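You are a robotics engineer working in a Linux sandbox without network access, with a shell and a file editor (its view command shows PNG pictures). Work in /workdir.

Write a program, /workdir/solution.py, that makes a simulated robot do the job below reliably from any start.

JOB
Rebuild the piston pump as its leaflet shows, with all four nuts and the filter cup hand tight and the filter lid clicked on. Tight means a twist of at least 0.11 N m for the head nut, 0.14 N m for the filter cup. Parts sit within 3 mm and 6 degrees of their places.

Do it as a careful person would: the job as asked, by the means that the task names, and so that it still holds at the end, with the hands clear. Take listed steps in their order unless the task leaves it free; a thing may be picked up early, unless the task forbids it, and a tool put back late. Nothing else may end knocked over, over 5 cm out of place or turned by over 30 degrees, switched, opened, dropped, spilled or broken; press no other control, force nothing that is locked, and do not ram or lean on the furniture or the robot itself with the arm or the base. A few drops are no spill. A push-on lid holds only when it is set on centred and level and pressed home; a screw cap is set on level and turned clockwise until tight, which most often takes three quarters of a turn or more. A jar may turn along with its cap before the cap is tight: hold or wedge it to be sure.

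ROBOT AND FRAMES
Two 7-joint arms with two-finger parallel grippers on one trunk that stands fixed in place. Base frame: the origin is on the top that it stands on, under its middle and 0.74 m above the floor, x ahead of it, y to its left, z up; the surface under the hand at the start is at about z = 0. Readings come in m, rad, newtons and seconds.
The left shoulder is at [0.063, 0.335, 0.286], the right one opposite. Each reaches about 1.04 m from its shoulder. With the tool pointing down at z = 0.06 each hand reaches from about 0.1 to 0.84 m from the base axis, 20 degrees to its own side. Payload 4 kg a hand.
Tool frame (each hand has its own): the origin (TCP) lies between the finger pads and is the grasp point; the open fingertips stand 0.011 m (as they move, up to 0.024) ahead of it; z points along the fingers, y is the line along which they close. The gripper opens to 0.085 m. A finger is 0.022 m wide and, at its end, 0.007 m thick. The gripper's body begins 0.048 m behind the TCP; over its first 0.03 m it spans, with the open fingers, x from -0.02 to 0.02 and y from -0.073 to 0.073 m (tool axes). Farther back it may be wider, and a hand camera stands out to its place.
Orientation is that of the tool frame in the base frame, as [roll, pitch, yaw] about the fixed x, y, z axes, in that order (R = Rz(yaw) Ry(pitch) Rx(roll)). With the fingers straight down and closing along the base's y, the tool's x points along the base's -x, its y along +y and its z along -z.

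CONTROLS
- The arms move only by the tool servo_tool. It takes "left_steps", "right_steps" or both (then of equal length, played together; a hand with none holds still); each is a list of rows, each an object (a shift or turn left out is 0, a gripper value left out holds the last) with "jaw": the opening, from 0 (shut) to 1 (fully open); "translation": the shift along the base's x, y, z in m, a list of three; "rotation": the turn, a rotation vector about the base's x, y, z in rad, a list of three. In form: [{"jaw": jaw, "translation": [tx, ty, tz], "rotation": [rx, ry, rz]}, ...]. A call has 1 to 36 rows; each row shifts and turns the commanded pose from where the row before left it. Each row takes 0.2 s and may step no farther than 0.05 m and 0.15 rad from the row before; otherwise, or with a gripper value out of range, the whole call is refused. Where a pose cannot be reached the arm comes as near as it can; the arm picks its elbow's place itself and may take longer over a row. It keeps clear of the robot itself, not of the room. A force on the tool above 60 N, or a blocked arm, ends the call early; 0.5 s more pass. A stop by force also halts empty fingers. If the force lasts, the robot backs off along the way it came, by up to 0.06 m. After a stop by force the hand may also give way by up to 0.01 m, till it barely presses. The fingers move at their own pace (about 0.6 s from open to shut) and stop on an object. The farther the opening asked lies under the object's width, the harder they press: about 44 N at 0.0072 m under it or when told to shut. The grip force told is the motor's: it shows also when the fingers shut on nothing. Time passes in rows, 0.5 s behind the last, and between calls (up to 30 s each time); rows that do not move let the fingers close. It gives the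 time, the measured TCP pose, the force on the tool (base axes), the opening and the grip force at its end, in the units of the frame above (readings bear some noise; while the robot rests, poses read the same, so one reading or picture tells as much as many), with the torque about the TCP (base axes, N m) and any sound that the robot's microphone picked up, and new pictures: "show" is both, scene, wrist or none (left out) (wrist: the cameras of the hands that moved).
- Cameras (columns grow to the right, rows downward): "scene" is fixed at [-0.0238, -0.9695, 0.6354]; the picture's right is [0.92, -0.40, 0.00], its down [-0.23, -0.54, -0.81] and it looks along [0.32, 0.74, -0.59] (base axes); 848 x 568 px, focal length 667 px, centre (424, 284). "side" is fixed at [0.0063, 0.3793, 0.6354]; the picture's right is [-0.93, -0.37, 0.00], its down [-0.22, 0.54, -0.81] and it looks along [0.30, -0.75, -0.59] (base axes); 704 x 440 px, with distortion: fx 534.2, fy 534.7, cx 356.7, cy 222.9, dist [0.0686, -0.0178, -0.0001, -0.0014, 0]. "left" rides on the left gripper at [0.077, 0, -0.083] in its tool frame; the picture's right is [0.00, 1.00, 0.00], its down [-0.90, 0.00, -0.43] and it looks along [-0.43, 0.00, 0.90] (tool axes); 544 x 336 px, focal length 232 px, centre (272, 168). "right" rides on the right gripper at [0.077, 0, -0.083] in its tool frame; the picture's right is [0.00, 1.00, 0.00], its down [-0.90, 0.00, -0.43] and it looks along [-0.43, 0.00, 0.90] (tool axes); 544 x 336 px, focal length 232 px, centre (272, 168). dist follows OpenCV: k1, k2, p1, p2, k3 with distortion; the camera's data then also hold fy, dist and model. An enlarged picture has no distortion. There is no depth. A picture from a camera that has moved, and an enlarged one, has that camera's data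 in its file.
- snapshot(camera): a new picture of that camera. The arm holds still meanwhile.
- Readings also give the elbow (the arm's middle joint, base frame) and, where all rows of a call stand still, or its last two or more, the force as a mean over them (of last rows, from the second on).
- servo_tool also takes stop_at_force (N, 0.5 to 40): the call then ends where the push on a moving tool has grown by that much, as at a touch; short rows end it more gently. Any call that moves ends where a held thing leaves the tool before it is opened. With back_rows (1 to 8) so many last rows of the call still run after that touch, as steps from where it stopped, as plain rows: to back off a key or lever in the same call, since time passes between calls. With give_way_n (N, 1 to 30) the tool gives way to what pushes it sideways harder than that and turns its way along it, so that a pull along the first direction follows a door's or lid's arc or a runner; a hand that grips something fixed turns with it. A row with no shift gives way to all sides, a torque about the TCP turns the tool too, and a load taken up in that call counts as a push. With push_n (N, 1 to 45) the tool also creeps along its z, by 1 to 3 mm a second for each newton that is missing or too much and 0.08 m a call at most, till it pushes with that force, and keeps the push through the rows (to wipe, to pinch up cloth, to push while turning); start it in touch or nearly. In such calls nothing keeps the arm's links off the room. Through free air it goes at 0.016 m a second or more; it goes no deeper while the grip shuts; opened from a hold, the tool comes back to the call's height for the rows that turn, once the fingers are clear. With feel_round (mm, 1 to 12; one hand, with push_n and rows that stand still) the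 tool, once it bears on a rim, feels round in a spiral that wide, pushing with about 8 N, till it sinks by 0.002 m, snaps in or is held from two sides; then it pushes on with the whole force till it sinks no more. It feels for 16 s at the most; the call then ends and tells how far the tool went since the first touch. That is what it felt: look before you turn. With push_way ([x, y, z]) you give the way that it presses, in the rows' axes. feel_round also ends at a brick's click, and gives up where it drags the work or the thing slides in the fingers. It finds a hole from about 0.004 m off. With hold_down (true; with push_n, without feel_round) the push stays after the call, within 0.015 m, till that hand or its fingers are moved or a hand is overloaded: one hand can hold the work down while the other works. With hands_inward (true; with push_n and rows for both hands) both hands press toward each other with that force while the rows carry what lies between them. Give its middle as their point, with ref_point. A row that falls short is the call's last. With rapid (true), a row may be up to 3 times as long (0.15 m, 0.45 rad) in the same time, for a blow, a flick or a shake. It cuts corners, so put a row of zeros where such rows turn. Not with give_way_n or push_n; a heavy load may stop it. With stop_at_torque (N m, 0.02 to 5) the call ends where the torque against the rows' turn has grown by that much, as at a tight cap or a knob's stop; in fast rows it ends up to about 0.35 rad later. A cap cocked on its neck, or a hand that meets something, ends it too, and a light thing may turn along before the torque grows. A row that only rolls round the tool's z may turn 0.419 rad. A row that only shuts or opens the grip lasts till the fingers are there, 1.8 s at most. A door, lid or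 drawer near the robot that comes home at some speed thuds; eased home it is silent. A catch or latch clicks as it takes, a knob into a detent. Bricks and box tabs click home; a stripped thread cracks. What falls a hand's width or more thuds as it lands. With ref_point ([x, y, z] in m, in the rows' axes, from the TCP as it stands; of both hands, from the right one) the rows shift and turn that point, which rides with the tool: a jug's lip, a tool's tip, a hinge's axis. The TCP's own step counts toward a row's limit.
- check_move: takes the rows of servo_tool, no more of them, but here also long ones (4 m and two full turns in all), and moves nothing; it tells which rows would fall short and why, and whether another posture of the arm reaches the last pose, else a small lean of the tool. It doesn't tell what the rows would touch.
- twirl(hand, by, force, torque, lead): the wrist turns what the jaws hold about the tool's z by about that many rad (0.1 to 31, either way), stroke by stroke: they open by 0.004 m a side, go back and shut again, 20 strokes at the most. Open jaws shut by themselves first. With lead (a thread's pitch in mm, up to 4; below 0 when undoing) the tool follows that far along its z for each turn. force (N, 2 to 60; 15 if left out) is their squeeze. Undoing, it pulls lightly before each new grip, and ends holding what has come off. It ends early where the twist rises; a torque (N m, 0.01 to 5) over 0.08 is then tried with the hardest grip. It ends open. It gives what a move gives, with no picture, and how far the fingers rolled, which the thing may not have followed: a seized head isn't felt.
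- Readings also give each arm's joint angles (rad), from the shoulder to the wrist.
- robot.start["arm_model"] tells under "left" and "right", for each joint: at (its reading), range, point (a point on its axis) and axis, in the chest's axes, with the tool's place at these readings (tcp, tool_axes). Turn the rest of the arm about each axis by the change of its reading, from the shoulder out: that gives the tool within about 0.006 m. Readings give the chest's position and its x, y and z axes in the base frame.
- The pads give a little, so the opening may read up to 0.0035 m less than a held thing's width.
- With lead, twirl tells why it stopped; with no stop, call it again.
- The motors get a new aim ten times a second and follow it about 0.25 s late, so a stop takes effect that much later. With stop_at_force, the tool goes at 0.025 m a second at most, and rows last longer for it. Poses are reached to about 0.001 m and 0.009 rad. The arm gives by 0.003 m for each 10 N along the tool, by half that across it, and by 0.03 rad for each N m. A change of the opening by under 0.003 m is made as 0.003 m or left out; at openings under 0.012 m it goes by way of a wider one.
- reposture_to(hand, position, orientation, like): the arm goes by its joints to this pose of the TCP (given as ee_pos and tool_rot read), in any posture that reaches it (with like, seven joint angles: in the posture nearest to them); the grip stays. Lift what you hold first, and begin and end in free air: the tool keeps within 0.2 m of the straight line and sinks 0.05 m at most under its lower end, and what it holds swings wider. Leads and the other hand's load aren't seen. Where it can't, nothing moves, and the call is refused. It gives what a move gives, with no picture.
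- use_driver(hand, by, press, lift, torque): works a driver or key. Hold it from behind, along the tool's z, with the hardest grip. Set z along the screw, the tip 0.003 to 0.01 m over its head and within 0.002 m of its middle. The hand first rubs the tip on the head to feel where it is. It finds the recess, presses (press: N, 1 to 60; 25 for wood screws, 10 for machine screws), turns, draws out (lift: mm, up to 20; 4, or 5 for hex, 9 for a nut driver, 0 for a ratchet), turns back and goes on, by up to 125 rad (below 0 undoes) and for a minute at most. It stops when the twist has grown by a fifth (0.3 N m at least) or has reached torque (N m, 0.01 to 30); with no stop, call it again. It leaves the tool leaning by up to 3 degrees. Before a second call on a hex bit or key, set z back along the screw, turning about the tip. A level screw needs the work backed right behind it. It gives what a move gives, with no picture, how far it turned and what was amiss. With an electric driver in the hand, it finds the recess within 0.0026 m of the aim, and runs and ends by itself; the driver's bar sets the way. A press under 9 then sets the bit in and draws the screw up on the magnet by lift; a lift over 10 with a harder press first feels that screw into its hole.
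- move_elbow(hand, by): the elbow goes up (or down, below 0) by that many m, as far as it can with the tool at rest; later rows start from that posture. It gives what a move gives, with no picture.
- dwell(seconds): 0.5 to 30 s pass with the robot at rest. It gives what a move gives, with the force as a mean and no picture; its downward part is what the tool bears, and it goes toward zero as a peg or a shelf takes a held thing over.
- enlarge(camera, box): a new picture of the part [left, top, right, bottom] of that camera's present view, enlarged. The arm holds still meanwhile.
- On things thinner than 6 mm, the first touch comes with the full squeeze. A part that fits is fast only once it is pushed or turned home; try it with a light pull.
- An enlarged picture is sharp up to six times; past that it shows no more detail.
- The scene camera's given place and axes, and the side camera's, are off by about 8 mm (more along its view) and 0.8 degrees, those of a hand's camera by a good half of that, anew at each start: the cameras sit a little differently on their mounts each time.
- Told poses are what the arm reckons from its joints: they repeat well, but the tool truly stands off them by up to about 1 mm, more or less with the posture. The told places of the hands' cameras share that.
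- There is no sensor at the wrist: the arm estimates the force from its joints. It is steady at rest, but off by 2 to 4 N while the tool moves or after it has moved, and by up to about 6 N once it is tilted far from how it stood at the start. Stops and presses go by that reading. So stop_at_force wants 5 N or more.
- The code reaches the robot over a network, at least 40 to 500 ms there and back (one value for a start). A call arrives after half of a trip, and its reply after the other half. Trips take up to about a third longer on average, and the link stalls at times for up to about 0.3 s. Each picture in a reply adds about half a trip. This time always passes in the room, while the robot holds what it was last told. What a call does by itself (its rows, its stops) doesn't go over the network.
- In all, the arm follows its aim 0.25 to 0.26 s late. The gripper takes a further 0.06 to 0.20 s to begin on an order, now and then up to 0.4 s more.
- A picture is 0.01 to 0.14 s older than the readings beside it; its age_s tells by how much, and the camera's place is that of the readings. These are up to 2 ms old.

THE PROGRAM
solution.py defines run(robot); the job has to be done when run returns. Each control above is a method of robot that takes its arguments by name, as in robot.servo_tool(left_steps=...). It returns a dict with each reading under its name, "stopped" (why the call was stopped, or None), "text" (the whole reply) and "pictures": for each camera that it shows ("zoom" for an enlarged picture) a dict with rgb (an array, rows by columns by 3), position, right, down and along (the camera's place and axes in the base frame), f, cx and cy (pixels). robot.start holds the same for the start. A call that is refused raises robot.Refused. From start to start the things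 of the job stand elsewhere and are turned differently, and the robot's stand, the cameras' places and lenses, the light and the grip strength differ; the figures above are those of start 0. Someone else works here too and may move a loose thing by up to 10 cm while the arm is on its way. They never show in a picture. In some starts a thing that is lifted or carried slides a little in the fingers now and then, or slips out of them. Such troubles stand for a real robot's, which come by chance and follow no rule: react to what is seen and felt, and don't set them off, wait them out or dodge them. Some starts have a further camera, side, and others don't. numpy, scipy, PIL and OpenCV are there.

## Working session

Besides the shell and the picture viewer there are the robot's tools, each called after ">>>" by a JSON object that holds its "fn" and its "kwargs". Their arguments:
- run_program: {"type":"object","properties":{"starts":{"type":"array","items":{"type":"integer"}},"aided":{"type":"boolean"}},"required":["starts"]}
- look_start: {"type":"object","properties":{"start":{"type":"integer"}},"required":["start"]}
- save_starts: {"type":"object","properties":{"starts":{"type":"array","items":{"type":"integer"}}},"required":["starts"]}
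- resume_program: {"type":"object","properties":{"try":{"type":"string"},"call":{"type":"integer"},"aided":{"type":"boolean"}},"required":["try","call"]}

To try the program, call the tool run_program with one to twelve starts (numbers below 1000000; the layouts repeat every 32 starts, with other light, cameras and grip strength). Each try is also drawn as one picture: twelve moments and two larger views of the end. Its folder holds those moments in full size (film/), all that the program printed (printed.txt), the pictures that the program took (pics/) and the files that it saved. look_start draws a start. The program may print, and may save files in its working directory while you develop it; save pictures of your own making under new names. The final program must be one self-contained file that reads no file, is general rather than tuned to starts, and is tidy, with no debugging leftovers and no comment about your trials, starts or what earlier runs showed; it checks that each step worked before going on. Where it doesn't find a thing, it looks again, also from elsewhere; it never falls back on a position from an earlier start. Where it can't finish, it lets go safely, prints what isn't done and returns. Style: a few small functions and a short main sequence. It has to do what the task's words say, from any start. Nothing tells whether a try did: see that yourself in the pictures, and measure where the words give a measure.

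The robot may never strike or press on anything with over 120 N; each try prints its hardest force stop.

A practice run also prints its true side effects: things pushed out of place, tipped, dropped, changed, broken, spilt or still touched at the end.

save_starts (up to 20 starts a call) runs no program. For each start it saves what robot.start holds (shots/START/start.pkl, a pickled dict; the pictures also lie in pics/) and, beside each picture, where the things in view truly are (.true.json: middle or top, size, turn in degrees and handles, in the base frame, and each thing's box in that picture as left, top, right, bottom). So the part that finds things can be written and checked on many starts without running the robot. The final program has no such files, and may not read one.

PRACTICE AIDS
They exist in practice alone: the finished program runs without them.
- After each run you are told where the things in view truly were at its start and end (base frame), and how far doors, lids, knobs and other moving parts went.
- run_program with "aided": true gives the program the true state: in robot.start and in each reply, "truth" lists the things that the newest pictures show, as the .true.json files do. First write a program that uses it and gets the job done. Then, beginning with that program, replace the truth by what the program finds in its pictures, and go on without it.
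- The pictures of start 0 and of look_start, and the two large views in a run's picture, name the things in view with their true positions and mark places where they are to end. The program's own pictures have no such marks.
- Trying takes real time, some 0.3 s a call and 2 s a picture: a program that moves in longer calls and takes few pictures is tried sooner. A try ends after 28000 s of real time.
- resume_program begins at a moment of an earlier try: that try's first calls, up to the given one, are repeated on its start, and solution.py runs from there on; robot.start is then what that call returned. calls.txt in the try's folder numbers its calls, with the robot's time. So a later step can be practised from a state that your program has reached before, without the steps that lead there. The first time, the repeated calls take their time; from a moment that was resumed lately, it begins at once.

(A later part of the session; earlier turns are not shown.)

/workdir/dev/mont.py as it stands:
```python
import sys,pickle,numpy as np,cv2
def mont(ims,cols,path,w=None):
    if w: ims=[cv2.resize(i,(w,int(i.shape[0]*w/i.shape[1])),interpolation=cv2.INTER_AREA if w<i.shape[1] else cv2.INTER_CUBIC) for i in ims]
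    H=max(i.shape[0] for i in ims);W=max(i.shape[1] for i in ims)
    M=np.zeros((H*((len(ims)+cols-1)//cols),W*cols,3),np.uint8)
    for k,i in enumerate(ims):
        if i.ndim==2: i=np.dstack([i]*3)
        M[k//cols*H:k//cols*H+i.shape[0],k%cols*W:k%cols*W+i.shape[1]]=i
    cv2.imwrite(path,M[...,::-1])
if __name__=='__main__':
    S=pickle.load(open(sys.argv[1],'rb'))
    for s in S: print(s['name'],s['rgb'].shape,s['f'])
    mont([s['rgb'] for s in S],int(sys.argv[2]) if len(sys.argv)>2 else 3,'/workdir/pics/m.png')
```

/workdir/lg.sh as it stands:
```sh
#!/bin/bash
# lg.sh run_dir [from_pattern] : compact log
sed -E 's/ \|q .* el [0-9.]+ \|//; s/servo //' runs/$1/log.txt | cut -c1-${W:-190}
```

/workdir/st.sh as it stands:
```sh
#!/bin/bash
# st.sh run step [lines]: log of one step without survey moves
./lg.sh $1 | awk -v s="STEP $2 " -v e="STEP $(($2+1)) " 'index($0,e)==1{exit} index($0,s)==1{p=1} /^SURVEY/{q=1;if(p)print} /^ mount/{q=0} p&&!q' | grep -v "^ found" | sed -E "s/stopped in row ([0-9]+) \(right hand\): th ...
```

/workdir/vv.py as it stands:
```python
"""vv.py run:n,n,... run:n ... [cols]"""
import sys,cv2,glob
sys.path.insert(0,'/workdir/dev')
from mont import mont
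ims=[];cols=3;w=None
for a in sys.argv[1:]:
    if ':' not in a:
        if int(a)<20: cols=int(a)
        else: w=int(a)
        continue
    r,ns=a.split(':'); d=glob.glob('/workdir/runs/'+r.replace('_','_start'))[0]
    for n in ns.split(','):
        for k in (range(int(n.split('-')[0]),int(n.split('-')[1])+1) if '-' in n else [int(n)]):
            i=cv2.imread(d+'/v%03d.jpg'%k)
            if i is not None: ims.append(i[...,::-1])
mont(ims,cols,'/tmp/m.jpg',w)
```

```bash
cd /workdir; W=170 ./st.sh 032_start96 3 48; python vv.py 032_96:25-33 3 544
```

```text
STEP 3 disc valve call 137 real 322
 #139 244.6 8 [ 487. -321.3 166.9] F [-0.7, 0.2, -0.6] Mz 0.13 w 26.9 0.1
 #140 248.3 2 sf14 [ 486.1 -321.4 90.1] F [-1.0, 2.7, 0.8] Mz 0.09 w 26.9 0.0
 fit hover disc valve [ 487.81 -320.93 0. ] yaw -10.2 tilt [0. 0.] moved [1.21 0.27 0. ] score 0.66 SIDE 0 ['0.66', '0.29', '0.52']
 fit 25 recognise [ 488.21 -321.18 -1.09] yaw -8.7 tilt [0. 0.] score 0.68 
 #143 251.7 2 [ 487.5 -320.8 55.2] F [-0.5, 1.4, 0.8] Mz 0.17 w 26.9 0.0
 #144 253.6 6 sf8 [ 487.2 -320.6 30.2] F [0.9, 1.8, 0.5] Mz 0.24 w 26.9 0.1
 #145 255.0 2 [ 487.1 -320.6 30.1] F [0.8, 1.9, 0.6] Mz 0.25 w 14.7 34.7
 #146 256.3 3 [ 487.7 -321. 70.1] F [-0.2, -0.3, -1.3] Mz -0.02 w 14.7 34.8
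 #148 259.5 12 [ 331.1 -343. 181.3] F [-0.8, 0.2, 0.1] Mz 0.02 w 14.7 34.6
 fit 26 measure_load [ 331.35 -342.64 150.55] yaw -89.8 tilt [ 0.46 -0.06] score 0.74 off [ 0.04 0.29 -0.3 ]
 fit 27 measure_pump [ 330.33 -304.89 0. ] yaw 90.2 tilt [0. 0.] score 0.52 
 #151 261.2 2 [ 329. -292.7 179.8] F [-0.3, 1.0, 0.7] Mz 0.21 w 14.7 34.6
 #152 263.6 2 sf10 [ 329.4 -292.9 136.4] F [-1.7, 1.0, 1.1] Mz 0.08 w 14.7 34.9
 fit 28 measure_load [ 330.02 -292.84 106.02] yaw -89.8 tilt [-0.03 -0.21] score 0.73 off [ 0.02 0.3 -0.28]
 #154 264.7 1 [ 329.7 -294.1 136.8] F [-1.2, 0.8, 2.0] Mz 0.03 w 14.7 35.0
 fit 29 measure_load [ 330.84 -294.33 106.07] yaw -89.9 tilt [-0.05 -0.17] score 0.73 off [ 0.03 0.3 -0.29]
 #156 265.8 1 [ 329.2 -292.7 136.6] F [-0.8, 1.0, 1.5] Mz 0.09 w 14.7 34.7
 fit 30 measure_load [ 329.69 -292.97 106.15] yaw -89.8 tilt [0.09 0.34] score 0.73 off [ 0.01 0.29 -0.28]
 #158 267.0 1 [ 330.1 -293. 136.6] F [-0.7, 0.4, 0.8] Mz 0.08 w 14.7 34.9
 fit 31 measure_load [ 330.78 -293.44 106.02] yaw -89.8 tilt [-0.05 0.28] score 0.74 off [ 0.04 0.3 -0.29]
 #160 268.2 1 [ 329. -293.1 136.5] F [-0.7, -0.4, 1.0] Mz 0.09 w 14.7 34.9
 #161 270.7 9 sf7 [ 329.2 -293.7 132.1] F [-0.6, 0.2, 1.7] Mz 0.11 w 14.7 34.6 STOP9 force
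 fit 32 measure_load [ 330.02 -293.51 101.69] yaw -89.8 tilt [-0.18 -0.16] score 0.72 off [ 0.04 0.3 -0.28]
 #163 288.2 2 {'push_n': 9, 'feel_round': 3, 'push_way': [0, 0, -1]} [ 332.3 -294.3 132. ] F [0.6, 3.3, 8.4] Mz -0.18 w 14.7 34.4 the right tool went since the first to
 #164 289.7 7 sf7 [ 331.7 -295.1 131.9] F [0.1, 0.9, 2.8] Mz 0.04 w 14.7 34.5 STOP4 force
 fit 33 measure_load [ 332.63 -295.14 101.7 ] yaw -89.7 tilt [-0.14 0.18] score 0.73 off [ 0.04 0.28 -0.27]
 #166 307.2 2 {'push_n': 9, 'feel_round': 3, 'push_way': [0, 0, -1]} [ 335. -295.1 131.9] F [-1.7, 3.7, 9.0] Mz 0.0 w 14.7 34.2 the right tool went since the first tou
 #167 308.8 7 sf7 [ 334.9 -296.3 131.8] F [-0.7, 1.0, 1.8] Mz 0.19 w 14.7 34.6 STOP5 force
 fit 34 measure_load [ 335.66 -296.35 101.43] yaw -89.6 tilt [ 0.03 -0.08] score 0.72 off [ 0.05 0.27 -0.27]
 #169 326.4 2 {'push_n': 9, 'feel_round': 3, 'push_way': [0, 0, -1]} [ 338.1 -296.4 131.8] F [-1.6, 2.4, 10.7] Mz 0.03 w 14.7 34.5 the right tool went since the first t
 #170 327.9 7 sf7 [ 338. -296.7 131.9] F [-0.7, 0.3, 2.3] Mz 0.04 w 14.7 34.4 STOP4 force
 fit 35 measure_load [ 338.78 -296.76 101.4 ] yaw -89.7 tilt [-0.17 -0.14] score 0.73 off [ 0.05 0.26 -0.27]
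 #172 345.2 2 {'push_n': 9, 'feel_round': 3, 'push_way': [0, 0, -1]} [ 341.5 -296.2 131.7] F [-1.1, 4.3, 8.1] Mz 0.17 w 14.7 34.8 the right tool went since the first to
PRINT Trouble: the disc valve does not go into its place.
 #174 346.8 4 [ 327.2 -344.2 178.9] F [-0.7, 2.0, 0.4] Mz 0.09 w 14.7 34.7
 fit 36 measure_load [ 327.85 -344.45 148.25] yaw -90.1 tilt [0.67 0.48] score 0.76 off [ 0.04 0.24 -0.26]
 fit 37 measure_pump [ 330.33 -304.97 0. ] yaw 90.2 tilt [0. 0.] score 0.53 
 #177 348.6 2 [ 329.1 -293.3 179.3] F [0.1, 0.7, -0.9] Mz 0.1 w 14.7 34.5
 #178 351.1 2 sf10 [ 329.3 -293.1 135.7] F [0.7, 0.7, 0.0] Mz -0.02 w 14.7 34.5
 fit 38 measure_load [ 329.9 -292.75 105.42] yaw -90.1 tilt [-0.03 -0.32] score 0.74 off [ 0.04 0.26 -0.25]
 #180 352.3 1 [ 329.7 -294.2 136.5] F [0.8, 0.5, 0.0] Mz -0.03 w 14.7 34.7
 fit 39 measure_load [ 330.62 -294.26 106.15] yaw -89.6 tilt [0.12 0.13] score 0.73 off [ 0.03 0.26 -0.25]
 #182 353.4 1 [ 328.8 -293. 136.4] F [0.4, 0.4, 0.4] Mz 0.0 w 14.7 35.1
 fit 40 measure_load [ 329.65 -293.08 105.75] yaw -89.6 tilt [0.06 0.15] score 0.73 off [ 0.03 0.26 -0.26]
 #184 354.5 1 [ 329.8 -294.1 136.2] F [-0.4, 0.8, 1.5] Mz 0.11 w 14.7 35.2
 fit 41 measure_load [ 330.56 -293.88 105.78] yaw -90.1 tilt [-0.08 -0.37] score 0.74 off [ 0.03 0.26 -0.25]
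 #186 355.6 1 [ 329.2 -293.1 136.1] F [-0.1, 1.4, 1.5] Mz 0.16 w 14.7 34.2
```

View /tmp/m.jpg

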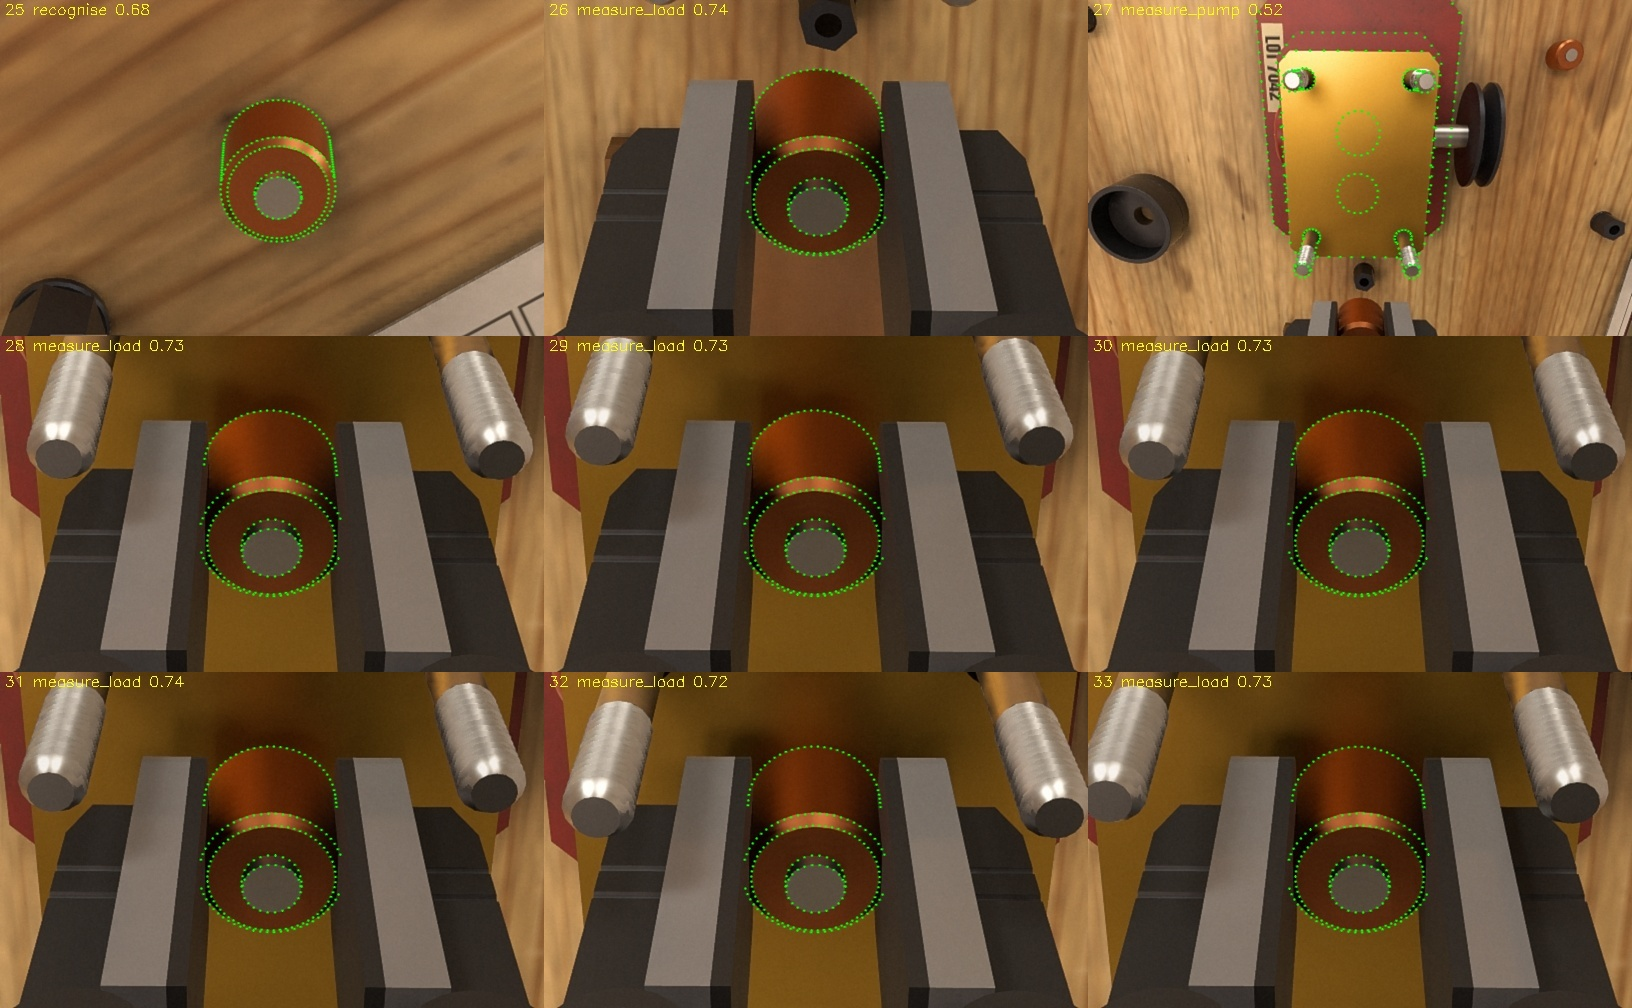

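```bash
cd /workdir; W=170 ./st.sh 032_start90 0 12; grep -n "found disc" runs/032_start99/log.txt; W=170 ./st.sh 032_start99 4 60
```

```text
STEP 0 finned cylinder call 31 real 135
 #33 80.5 25 [ 151.3 -207. 161.1] F [-0.1, 3.7, -0.4] Mz 0.22 w 68.0 0.0
 #34 83.4 2 sf14 [ 151.2 -206.9 106.4] F [1.1, 0.9, 0.6] Mz 0.04 w 68.0 0.1
 fit hover finned cylinder [ 149.11 -208.25 -0. ] yaw 42.5 tilt [0. 0.] moved [-1.54 -0.42 -0. ] score 0.82 SIDE 0 []
 fit 1 recognise [ 149.09 -208.27 -0.04] yaw 42.5 tilt [0. 0.] score 0.82 
 #37 84.9 2 [ 150.6 -206.8 71. ] F [0.4, 2.0, 0.0] Mz 0.06 w 68.0 0.1
 #38 86.8 6 sf8 [ 151.1 -206.1 45.4] F [1.7, 2.3, -1.1] Mz 0.03 w 68.0 0.0
 #39 88.0 2 [ 151. -206.2 45.4] F [2.1, 1.7, 0.5] Mz 0.0 w 56.0 35.0
 #40 89.2 3 [ 151. -206.6 86.8] F [0.6, 1.7, -3.4] Mz -0.12 w 56.8 0.0
PRINT Trouble: the finned cylinder left the fingers.
SURVEY
 mount [-2.97 -2.45 4.73] [-4.42 3.36 -6.7 ] pump [ 329.27 -405.8 0. ] yaw 90.0 tilt [0. 0.]
23: found disc valve 0.65@145,14,7 0.61@146,-383,7
186: found disc valve 0.54@34,-401,19(L) 0.43@82,-281,8(L) 0.42@208,375,7
221: found disc valve 0.54@23,-394,8(L) 0.41@27,-411,19
250: found disc valve 0.41@1,-403,19(L) 0.40@212,379,8(L)
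275: found disc valve 0.49@32,-404,19(L) 0.46@82,-280,8(L) 0.43@206,375,7
300: found disc valve 0.42@81,-275,19(L)
330: found disc valve 0.41@-0,-397,8(L) 0.40@172,305,19 0.40@43,-403,19(L)
STEP 4 disc valve call 143 real 292
 #145 198.8 29 [ 146.4 -391.5 174.3] F [0.3, 0.6, -0.8] Mz -0.06 w 26.7 0.1
 #146 202.7 2 sf14 [ 148.1 -390.9 92.2] F [-0.7, 0.6, -0.9] Mz 0.01 w 26.7 0.0
 fit hover disc valve [ 146.03 -383.93 0. ] yaw -2.3 tilt [0. 0.] moved [ 0.09 -1.27 -0. ] score 0.87 SIDE 0 ['0.87', '0.28', '0.69']
 fit 38 recognise [ 146. -383.94 -0.58] yaw 1.5 tilt [0. 0.] score 0.88 
 #149 205.0 2 [ 144.2 -392. 56.6] F [-1.4, 1.6, -0.7] Mz -0.18 w 26.7 0.1
 #150 206.8 6 sf8 [ 144.5 -392. 31.1] F [0.2, 0.5, -0.9] Mz 0.03 w 26.7 0.0
 #151 208.2 2 [ 144.5 -392.1 31.2] F [0.1, 0.2, -0.4] Mz 0.04 w 14.7 20.9
 #152 209.4 3 [ 144.4 -392.3 71.2] F [-0.3, -1.0, -1.4] Mz -0.27 w 14.7 21.4
 #154 213.4 16 [ 281.7 -124.9 185.6] F [-0.9, 0.8, -1.4] Mz -0.25 w 14.7 20.9
 fit 39 measure_load [ 282.76 -117.05 153.29] yaw -89.9 tilt [0.04 1.89] score 0.91 off [ 0.13 0.57 -0.06]
 fit 40 measure_pump [281.09 -55.36 0. ] yaw 90.3 tilt [0. 0.] score 0.58 
 #157 214.9 2 [280.2 -75.6 180.6] F [0.2, 0.2, -0.9] Mz -0.21 w 14.7 20.3
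 #158 217.2 2 sf10 [280.4 -75.2 137.3] F [-2.2, 1.3, -1.3] Mz -0.14 w 14.7 20.7
 fit 41 measure_load [280.9 -66.69 106.5 ] yaw -89.7 tilt [0.18 0.28] score 0.91 off [ 0.13 0.56 -0.03]
 #160 219.2 9 sf7 [280.7 -74.9 135.2] F [-1.1, 1.2, -0.3] Mz -0.05 w 14.7 20.7 STOP5 force
 fit 42 measure_load [281.22 -66.18 104.1 ] yaw -89.7 tilt [0.18 0.27] score 0.91 off [ 0.13 0.56 -0.02]
 #162 230.4 2 {'push_n': 9, 'feel_round': 3, 'push_way': [0, 0, -1]} [273.7 -65.8 132.4] F [-2.6, -1.0, 9.3] Mz -0.24 w 14.7 21.6 the right tool went since the first tou
 #163 232.5 7 sf7 [273.8 -65.6 130.3] F [-1.6, -0.5, -0.3] Mz -0.11 w 14.7 21.1 STOP7 force
 fit 43 measure_load [274.67 -57.2 99.34] yaw -88.4 tilt [-0.48 -0.03] score 0.72 off [0.05 0.34 0.1 ]
 #165 234.1 2 [273.9 -64.5 130.2] F [-1.7, -0.2, -1.3] Mz -0.2 w 24.0 0.1
 #166 235.1 2 [274. -65.2 182.6] F [0.3, 0.4, -1.3] Mz -0.07 w 24.0 0.1
 fit 44 measure_pump [281.04 -55. 0. ] yaw 90.3 tilt [0. 0.] score 0.57 
 fit 45 seen_on_pump [280.99 -65.57 107.72] yaw 89.3 tilt [0. 0.] score 0.46 
 #169 239.0 12 [281.2 -65.8 197.6] F [-0.8, 1.3, -0.9] Mz -0.13 w 26.7 0.1
 fit 46 recognise [281.03 -66.23 106.54] yaw 85.8 tilt [0. 0.] score 0.13 
PRINT Trouble: the disc valve is not where it was seen.
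SURVEY
 mount [ 6.77 2.12 -2.17] [ 2.83 -6.67 2.28] pump [280.82 -54.77 0. ] yaw 90.3 tilt [0. 0.]
 #195 check right hand would fall short: row 22 (row 22: the arm would meet the robot's body; short by 0.057 m and 0.07 rad; no clear posture reaches the last pose from 
 #196 check right hand would fall short: row 23 (row 23: the arm would meet the robot's body; short by 0.056 m and 0.07 rad; no clear posture reaches the last pose from 
 #197 check right hand would fall short: row 23 (row 23: the arm would meet the robot's body; short by 0.017 m and 0.052 rad; no clear posture reaches the last pose from
 #199 304.6 36 [491.9 38.6 207.7] F [-1.4, 0.7, -0.3] Mz -0.09 w 27.2 0.1
 #200 307.2 10 [195.8 295.5 164.9] F [-2.2, 0.7, -1.2] Mz -0.08 w 27.2 0.0 right hand out of reach, approached as far as the arm can: row 10 (row 10: the arm would meet
 #201 312.6 2 sf14 [171.7 306.1 96.8] F [-1.7, 0.6, -1.0] Mz 0.08 w 27.5 0.1
 fit hover disc valve [173.86 294.14 19. ] yaw -142.9 tilt [-34.54 45.72] moved [-1.88 -5.99 0. ] score 0.61 SIDE 1 ['0.55', '0.61', '0.55']
 fit 47 recognise [173.79 294.13 19.07] yaw -143.2 tilt [-34.33 45.87] score 0.64 
 #203 check right hand would fall short: row 2, 3, 4, 5, 6, 7, 8, 9, 10, 11, 12 (row 2: the arm would meet the robot's body; short by 0.005 m and 0.122 rad; no clear pos
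 #204 check right hand would fall short: row 10, 11, 12 (row 10: the arm would meet the robot's body; short by 0.005 m and 0.122 rad; another posture of the arm reaches 
PRINT Trouble: the hand finds no way to the place.
SURVEY
 mount [ 6.77 2.12 -2.17] [ 2.83 -6.67 2.28] pump [280.96 -55.15 0. ] yaw 90.1 tilt [0. 0.]
 #230 374.2 26 [235.5 77.3 160.6] F [-1.8, 0.8, -0.8] Mz 0.06 w 26.7 0.1
 #231 377.1 2 sf14 [237.3 77.5 101.9] F [-0.9, 0.1, -0.8] Mz 0.12 w 26.7 0.0
 fit hover disc valve [232.46 56.55 7.5 ] yaw -117.9 tilt [-50.63 26.83] moved [-10.53 -17.71 -11.39] score 0.19 SIDE 1 ['0.15', '0.19', '0.08']
 fit 48 recognise [232.42 56.54 7.49] yaw -117.7 tilt [-50.74 26.62] score 0.19 
PRINT Trouble: the disc valve is not where it was seen.
SURVEY
 mount [ 6.77 2.12 -2.17] [ 2.83 -6.67 2.28] pump [280.28 -54.82 0. ] yaw 90.1 tilt [0. 0.]
PRINT Trouble: the hand finds no way to the place.
SURVEY
 mount [ 6.77 2.12 -2.17] [ 2.83 -6.67 2.28] pump [280.67 -55.18 0. ] yaw 90.2 tilt [0. 0.]
PRINT Trouble: the hand finds no way to the place.
SURVEY
 mount [ 6.77 2.12 -2.17] [ 2.83 -6.67 2.28] pump [280.56 -55. 0. ] yaw 90.2 tilt [0. 0.]
 #306 554.2 36 [386.9 32.8 215.6] F [-1.4, -0.5, -0.9] Mz -0.24 w 26.7 0.0
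 #307 555.8 5 [262.5 73.2 191.7] F [-1.2, 0.0, -1.0] Mz -0.16 w 26.7 0.1
 #308 560.7 3 sf14 [262.3 75. 83.8] F [-1.8, 0.7, -1.7] Mz -0.06 w 26.7 0.0
 fit hover disc valve [253.3 91.18 7.5 ] yaw -122.7 tilt [-48.2 30.98] moved [ 2.79 11.66 0. ] score 0.19 SIDE 1 ['0.13', '0.19', '0.11']
 fit 49 recognise [254.36 90.38 12.67] yaw -121.6 tilt [-48.79 30.04] score 0.20 
```

```bash
cd /workdir; W=170 ./st.sh 032_start99 3 34; python vv.py 032_99:35,36,37,39,40,41,42,43,45 3 544
```

```text
STEP 3 disc valve call 114 real 262
 #116 164.2 4 [144.6 14. 167.9] F [-1.6, -0.4, 0.2] Mz -0.07 w 26.7 0.1
 #117 167.9 2 sf14 [144.9 15.1 90.1] F [-1.2, 1.4, 0.0] Mz 0.06 w 26.7 0.2
 fit hover disc valve [144.71 14.66 0. ] yaw -0.2 tilt [0. 0.] moved [0.1 0.35 0. ] score 0.72 SIDE 0 ['0.72', '0.30', '0.59']
 fit 28 recognise [144.7 14.37 -0.66] yaw -2.8 tilt [0. 0.] score 0.75 
 #120 170.7 2 [144.4 14.9 54.7] F [-0.5, -0.2, 0.1] Mz 0.14 w 26.7 0.0
 #121 172.5 6 sf8 [143.8 14.9 30.1] F [-1.0, 1.0, -1.0] Mz 0.08 w 26.7 0.0
 #122 173.9 2 [143.8 14.9 30.1] F [-1.0, 1.0, -1.0] Mz 0.09 w 14.7 20.4
 #123 175.1 3 [144.3 15.4 69.3] F [-0.7, 0.6, -1.8] Mz -0.28 w 14.7 21.1
 #125 177.5 7 [281.6 -94.2 181.4] F [-1.2, 0.8, -0.5] Mz -0.1 w 14.7 20.9
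 fit 29 measure_load [282.18 -94.89 151.02] yaw -90.1 tilt [-0.17 -0.01] score 0.80 off [ 0.09 0.13 -0.14]
 fit 30 measure_pump [280.9 -55.01 0. ] yaw 90.1 tilt [0. 0.] score 0.63 
 #128 178.9 2 [280.3 -41.9 179.5] F [-1.7, 0.8, -1.4] Mz -0.13 w 14.7 20.9
 #129 181.3 2 sf10 [279.8 -42.4 135.4] F [0.2, 0.5, -0.1] Mz 0.07 w 14.7 21.8
 fit 31 measure_load [280.39 -43.17 105.23] yaw -90.1 tilt [-0.51 0.32] score 0.77 off [ 0.15 0.08 -0.12]
 #131 182.4 1 [280.6 -43. 136.7] F [-1.9, 0.6, -0.9] Mz -0.03 w 14.7 20.8
 fit 32 measure_load [281.08 -43.88 106.38] yaw -89.7 tilt [ 0.14 -0.25] score 0.78 off [ 0.16 0.09 -0.12]
 #133 183.5 1 [281. -41.8 136.6] F [-1.0, -0.2, -0.8] Mz -0.1 w 14.7 20.5
 fit 33 measure_load [281.37 -42.74 106.32] yaw -89.8 tilt [0.12 0.34] score 0.79 off [ 0.16 0.08 -0.11]
 #135 184.5 1 [280. -43.2 136.5] F [-0.3, 1.0, -0.8] Mz -0.09 w 14.7 20.7
 fit 34 measure_load [280.58 -43.92 106.24] yaw -89.8 tilt [-0.4 -0.24] score 0.78 off [ 0.17 0.08 -0.11]
 #137 185.5 1 [280.3 -43.1 136.3] F [-0.6, 0.6, 0.1] Mz -0.14 w 14.7 20.8
 #138 187.9 9 sf7 [280.5 -43.2 128. ] F [-2.0, 0.6, -0.6] Mz 0.02 w 14.7 20.1
 #139 189.4 3 sf7 [280.7 -42.9 128. ] F [-2.4, 1.4, 0.5] Mz -0.04 w 14.7 21.0 STOP3 force
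 fit 35 measure_load [280.58 -43.39 97.84] yaw -89.8 tilt [ 0.6 -0.35] score 0.77 off [ 0.1 0.1 -0.12]
 #141 190.8 2 [280.6 -42.8 127.9] F [-2.1, 0.2, -0.1] Mz -0.09 w 24.0 0.0
 #142 191.8 2 [280.4 -43. 183. ] F [-1.4, 0.5, -0.9] Mz -0.16 w 24.0 0.0
 fit 36 measure_pump [281.02 -55.14 0. ] yaw 90.2 tilt [0. 0.] score 0.67 
 fit 37 seen_on_pump [281.12 -42.49 99.2 ] yaw 91.4 tilt [0. 0.] score 0.70 
```

View /tmp/m.jpg

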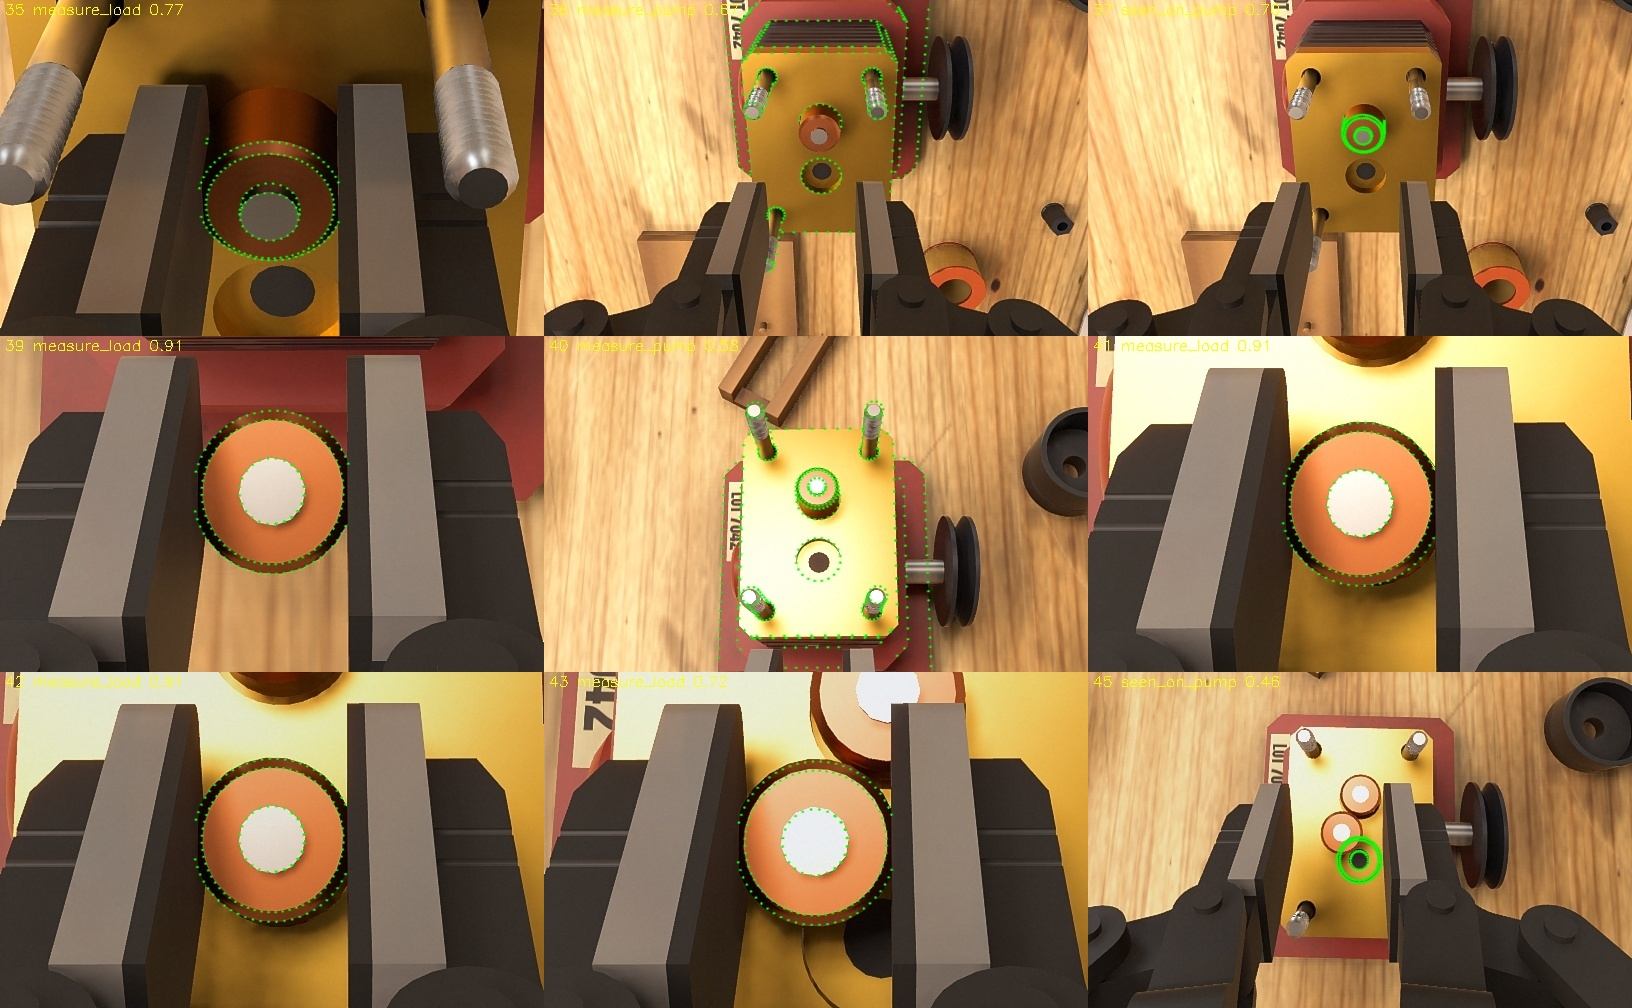

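```bash
cd /workdir; grep -n -B12 -A3 "PRINT" runs/032_start78/log.txt | sed -E 's/ \|q .* el [0-9.]+ \|//' | cut -c1-200 | head -40; W=150 ./st.sh 032_start73 6 50; cat dev/g1.py; python dev/g1.py
```

```text
126-  #125 check right hand would fall short: row 2, 3, 4, 5, 6, 7, 8, 10, 16, 18, 19, 20, 21, 22, 23, 24, 25, 26 (row 2: joint 1 at its end (1 is at the shoulder); short by 0.018 m and 0.052 rad; ano
127-  #126 check right hand would fall short: row 1, 2, 3, 4, 5, 6, 7, 8, 9, 10, 11, 12, 13, 14, 15 (row 1: joint 1 at its end (1 is at the shoulder); short by 0.011 m and 0.035 rad; another posture o
128-  #127 check right hand would fall short: row 2, 3, 4, 5, 6, 7, 8, 10, 17, 18, 20, 21, 22, 23, 24, 25, 26, 27, 28 (row 2: joint 1 at its end (1 is at the shoulder); short by 0.012 m and 0.035 rad;
129-  #128 check right hand would fall short: row 2, 3, 4, 5, 6, 7, 8, 9, 10, 11, 12, 13, 14, 15, 16 (row 2: joint 1 at its end (1 is at the shoulder); short by 0.025 m and 0.035 rad; another posture 
130-  #129 check right hand would fall short: row 2, 3, 4, 5, 6, 7, 8, 9, 10, 11, 12, 13, 14, 15, 16 (row 2: joint 1 at its end (1 is at the shoulder); short by 0.022 m and 0.035 rad; another posture 
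131-  #130 check right hand would fall short: row 2, 3, 4, 5, 6, 7, 8, 9, 10, 11, 12, 13, 14, 15, 16 (row 2: joint 1 at its end (1 is at the shoulder); short by 0.027 m and 0.052 rad; another posture 
132-  #131 check right hand would fall short: row 2, 3, 4, 5, 6, 7, 8, 9, 10, 11, 12, 13, 14, 15, 16 (row 2: joint 1 at its end (1 is at the shoulder); short by 0.018 m and 0.035 rad; another posture 
133-  #132 check right hand would fall short: row 2, 3, 4, 5, 6, 7, 8, 9, 10, 11, 12, 13, 14, 15, 16, 17, 18, 19, 20 (row 2: joint 1 at its end (1 is at the shoulder); short by 0.021 m and 0.035 rad; 
134-  #133 check right hand would fall short: row 2, 3, 4, 5, 6, 7, 8, 9, 10, 11, 12, 13, 14, 15, 16 (row 2: joint 1 at its end (1 is at the shoulder); short by 0.028 m and 0.052 rad; another posture 
135-  #134 check right hand would fall short: row 2, 3, 4, 5, 6, 7, 8, 9, 10, 11, 12, 13, 14, 15, 16, 17, 18, 19 (row 2: joint 1 at its end (1 is at the shoulder); short by 0.02 m and 0.035 rad; anoth
136-  #135 check right hand would fall short: row 2, 3, 4, 5, 6, 7, 8, 9, 10, 11, 12, 13, 14, 15, 16, 17, 18, 19, 20 (row 2: joint 1 at its end (1 is at the shoulder); short by 0.024 m and 0.052 rad; 
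137-  #136 check right hand would fall short: row 2, 3, 4, 5, 6, 7, 8, 9, 10, 11, 12, 13, 14, 15, 16, 17, 18, 19 (row 2: joint 1 at its end (1 is at the shoulder); short by 0.018 m and 0.052 rad; anot
138:PRINT Trouble: the hand finds no way to the place.
139-SURVEY
140-  #137 157.7 servo 4  [284.  -55.  368.9] F [1.2, 1.3, -1.2] Mz 0.3 w 85.2 0.0
141-  #138 158.9 servo 2  [284.  -55.  368.3] F [1.7, 1.7, -1.5] Mz 0.31 w 85.2 0.0
STEP 6 head nut call 194 real 339
 #196 273.8 14 [ 157.9 -414.1 169.7] F [1.2, -0.4, 1.1] Mz 0.07 w 25.2 0.0
 #197 277.6 2 sf14 [ 157.6 -414.4 91.5] F [0.2, 0.1, -0.7] Mz 0.02 w 25.2 0.1
 fit hover head nut [ 149.92 -416.99 -0.2 ] yaw 21.2 tilt [0. 0.] moved [ 0.47 0.45 -0. ] score 0.69 SIDE 0 ['0.69', '0.20', '0.56']
 fit 60 recognise [ 149.83 -416.96 2.46] yaw 21.5 tilt [0. 0.] score 0.76 
 #200 280.1 2 [ 157.8 -414.4 57.1] F [0.5, -0.4, 1.4] Mz -0.07 w 25.2 0.1
 #201 281.9 6 sf8 [ 157.9 -414.9 31.5] F [-0.2, -0.3, 1.1] Mz 0.07 w 25.2 0.1
 #202 283.2 2 [ 158.7 -414.5 31.7] F [-0.3, -1.0, 2.1] Mz -0.08 w 12.8 32.8
 #203 284.4 3 [ 158.4 -414.3 71.9] F [1.2, 1.4, -2.0] Mz -0.06 w 12.8 32.7
 #205 289.8 22 [311.3 -64.6 188.6] F [-2.5, 0.8, -0.3] Mz 0.06 w 12.8 32.6
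 fit 61 measure_load [311.43 -73.51 156.42] yaw 90.4 tilt [ 0.17 -0.83] score 0.62 off [ 0.02 -0.76 -0.01]
 fit 62 measure_pump [ 330.84 -153.9 -0. ] yaw 89.9 tilt [0. 0.] score 0.59 
 #208 291.6 2 [ 311.6 -115.5 184.5] F [-3.7, -0.4, -0.8] Mz 0.25 w 12.8 32.5
 #209 292.8 1 sf10 [ 312. -115.6 170.4] F [-1.8, 0.4, 0.8] Mz 0.17 w 12.8 32.7
 fit 63 measure_load [ 312.38 -124.37 138.27] yaw 89.8 tilt [-0.37 -0.27] score 0.61 off [ 0.04 -0.71 -0.01]
 #211 294.0 1 [ 311.9 -115.2 169.5] F [-2.8, 0.7, 0.5] Mz 0.21 w 12.8 32.9
 fit 64 measure_load [ 312.27 -124.47 137.25] yaw 89.8 tilt [-0.1 -0.03] score 0.61 off [ 0.06 -0.69 -0.01]
 #213 295.1 1 [ 311.2 -114.2 170.4] F [-2.6, 0.3, -0.3] Mz 0.38 w 12.8 32.3
 fit 65 measure_load [ 311.59 -123.93 138.55] yaw 89.8 tilt [-0.05 -0.05] score 0.64 off [ 0.05 -0.69 -0.01]
 #215 297.9 9 sf7 [ 311.1 -114.4 162.2] F [-1.3, 1.0, 0.4] Mz 0.14 w 12.8 32.3
 #216 300.0 6 sf7 [ 311. -114.2 159.7] F [-2.9, 0.6, 0.9] Mz 0.27 w 12.8 32.9 STOP6 force
 fit 66 measure_load [ 311.7 -123.26 127.65] yaw 90.2 tilt [ 0.23 -0.19] score 0.66 off [ 0.05 -0.77 -0.01]
 #218 301.6 2 [ 310.9 -114.2 159.7] F [-2.5, 0.8, 0.3] Mz 0.28 w 22.5 0.0
 #219 302.8 2 [ 311.8 -114.1 209.2] F [-3.0, 0.2, 0.1] Mz 0.12 w 22.5 0.0
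 fit 67 measure_pump [ 330.76 -154.12 -0. ] yaw 89.7 tilt [0. 0.] score 0.55 
 fit 68 seen_on_pump [ 311.4 -123.94 130.7 ] yaw 90.4 tilt [0. 0.] score 0.71 
 #222 306.5 11 [ 311.8 -124. 220.1] F [0.9, 1.6, 0.0] Mz -0.02 w 25.2 0.0
 fit 69 recognise [ 311.38 -123.98 130.41] yaw 91.3 tilt [0. 0.] score 0.44 
 #225 308.1 2 [ 310.2 -125.1 185.5] F [-0.1, 1.0, 0.3] Mz 0.09 w 25.2 0.1
 #226 310.0 6 sf8 [ 310.3 -124.7 160.3] F [-0.9, 1.3, 1.7] Mz -0.04 w 25.2 0.0
 #227 311.2 2 [ 311.2 -125. 160.3] F [0.7, 0.2, 0.4] Mz 0.09 w 12.8 32.8
 #228 312.4 3 [ 309.8 -124.7 200.2] F [-0.4, -0.4, -0.5] Mz 0.02 w 12.8 32.8
PRINT Trouble: the head nut caught on its way down.
 #230 313.6 2 [313.4 -75. 182.9] F [-0.6, 0.9, -0.8] Mz -0.01 w 12.8 33.0
 fit 70 measure_load [313.79 -74. 149.19] yaw 89.9 tilt [-0.48 -1.36] score 0.72 off [ 0.08 -0.73 -3.98]
 fit 71 measure_pump [ 330.26 -153.85 -0. ] yaw 90.2 tilt [0. 0.] score 0.57 
 #233 315.4 2 [ 311.5 -124.7 186.5] F [0.3, 1.9, -1.9] Mz 0.06 w 12.8 32.6
 #234 316.6 1 sf10 [ 310.9 -124.2 171.8] F [-0.6, 1.3, -0.5] Mz -0.07 w 12.8 32.7
 fit 72 measure_load [ 310.86 -123.97 137.78] yaw 89.9 tilt [-0.04 0.55] score 0.77 off [ 0.05 -0.72 -4.22]
 #236 319.4 9 sf7 [ 310.8 -124. 164.3] F [-0.4, 0.9, 0.8] Mz 0.05 w 12.8 32.9
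 #237 321.0 6 sf7 [ 310.6 -124.7 162.9] F [-0.9, -0.2, 0.6] Mz -0.04 w 12.8 32.8 STOP5 force
 fit 73 measure_load [ 310.73 -124.02 128.7 ] yaw 90.0 tilt [ 0.05 -0.08] score 0.76 off [ 0.05 -0.66 -4.69]
 #239 322.5 2 [ 311.4 -124.1 162.9] F [-0.3, 1.3, 0.8] Mz -0.12 w 22.5 0.1
 #240 323.7 2 [ 311.1 -124.5 209.1] F [0.8, 0.1, -0.6] Mz 0.0 w 22.5 0.0
 fit 74 measure_pump [ 330.41 -154. -0. ] yaw 90.2 tilt [0. 0.] score 0.55 
 fit 75 seen_on_pump [ 310.99 -124.67 129.11] yaw 90.1 tilt [0. 0.] score 0.74 
 #242 331.1 31 [ 311. -124. 209.] F [0.8, 1.0, -1.8] Mz -0.1 w 25.2 0.0
 #243 333.7 2 sf12 [ 311. -124.9 160.7] F [-0.9, 1.4, 1.0] Mz -0.06 w 25.2 0.1
 #244 335.1 2 [ 310.8 -125.2 161. ] F [-1.4, 0.3, 1.5] Mz -0.09 w 12.8 32.6
CRASH Traceback (most recent call last):
from lib import *
S=pickle.load(open('../runs/029_start67/state1.pkl','rb'))
arm=Arm.__new__(Arm); arm.shoulder=S['shoulder']; b=Bench(arm); b.pump=Thing(replace(CRANKCASE,shape=Shape(*S['pump'][:2])),S['pump'][2])
th=Thing(PISTON,PISTON.resting(np.array([300,100,0.]),0,LYING))
for tool,c in list(righting_grasps(th))[:2]:
    b.load=Thing(PISTON,as_gripped(th,tool))
    for rel in (47,):
      for q in (0,):
        t=placing_pose(b,STEPS[1],rel,q*np.pi/2); print('%.2f'%lean_of(t),rel,q,'%.1f'%arm.strain(t),b.gaps(apply(t,hand_points(46))),b.gaps(apply(t,hand_points(38))))
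import itertools
b.pump=Thing(CRANKCASE,b.pump.where)
for st in STEPS:
    th=Thing(st.kind,pose((300,100,0))); out={}
    for tool,c in upright_grasps(th):
        if abs(wrap(yaw_of(tool)))>0.01: continue
        b.load=Thing(st.kind,as_gripped(th,tool)); w=round(th.width(tool))
        out['%.2f'%lean_of(tool)]='/'.join('%.1f'%b.gaps(apply(placing_pose(b,st,st.release,q*np.pi),hand_points(w+9))).min() for q in (0,1))
    print(st.kind.name[-6:],*['%s:%s'%kv for kv in out.items()])
    b.pump.add(Thing(st.kind,b.pump.where@pose(st.seat)))Traceback (most recent call last):
  File "/workdir/dev/g1.py", line 2, in <module>
    S=pickle.load(open('../runs/029_start67/state1.pkl','rb'))
                  ~~~~^^^^^^^^^^^^^^^^^^^^^^^^^^^^^^^^^^^^^^^
FileNotFoundError: [Errno 2] No such file or directory: '../runs/029_start67/state1.pkl'
```

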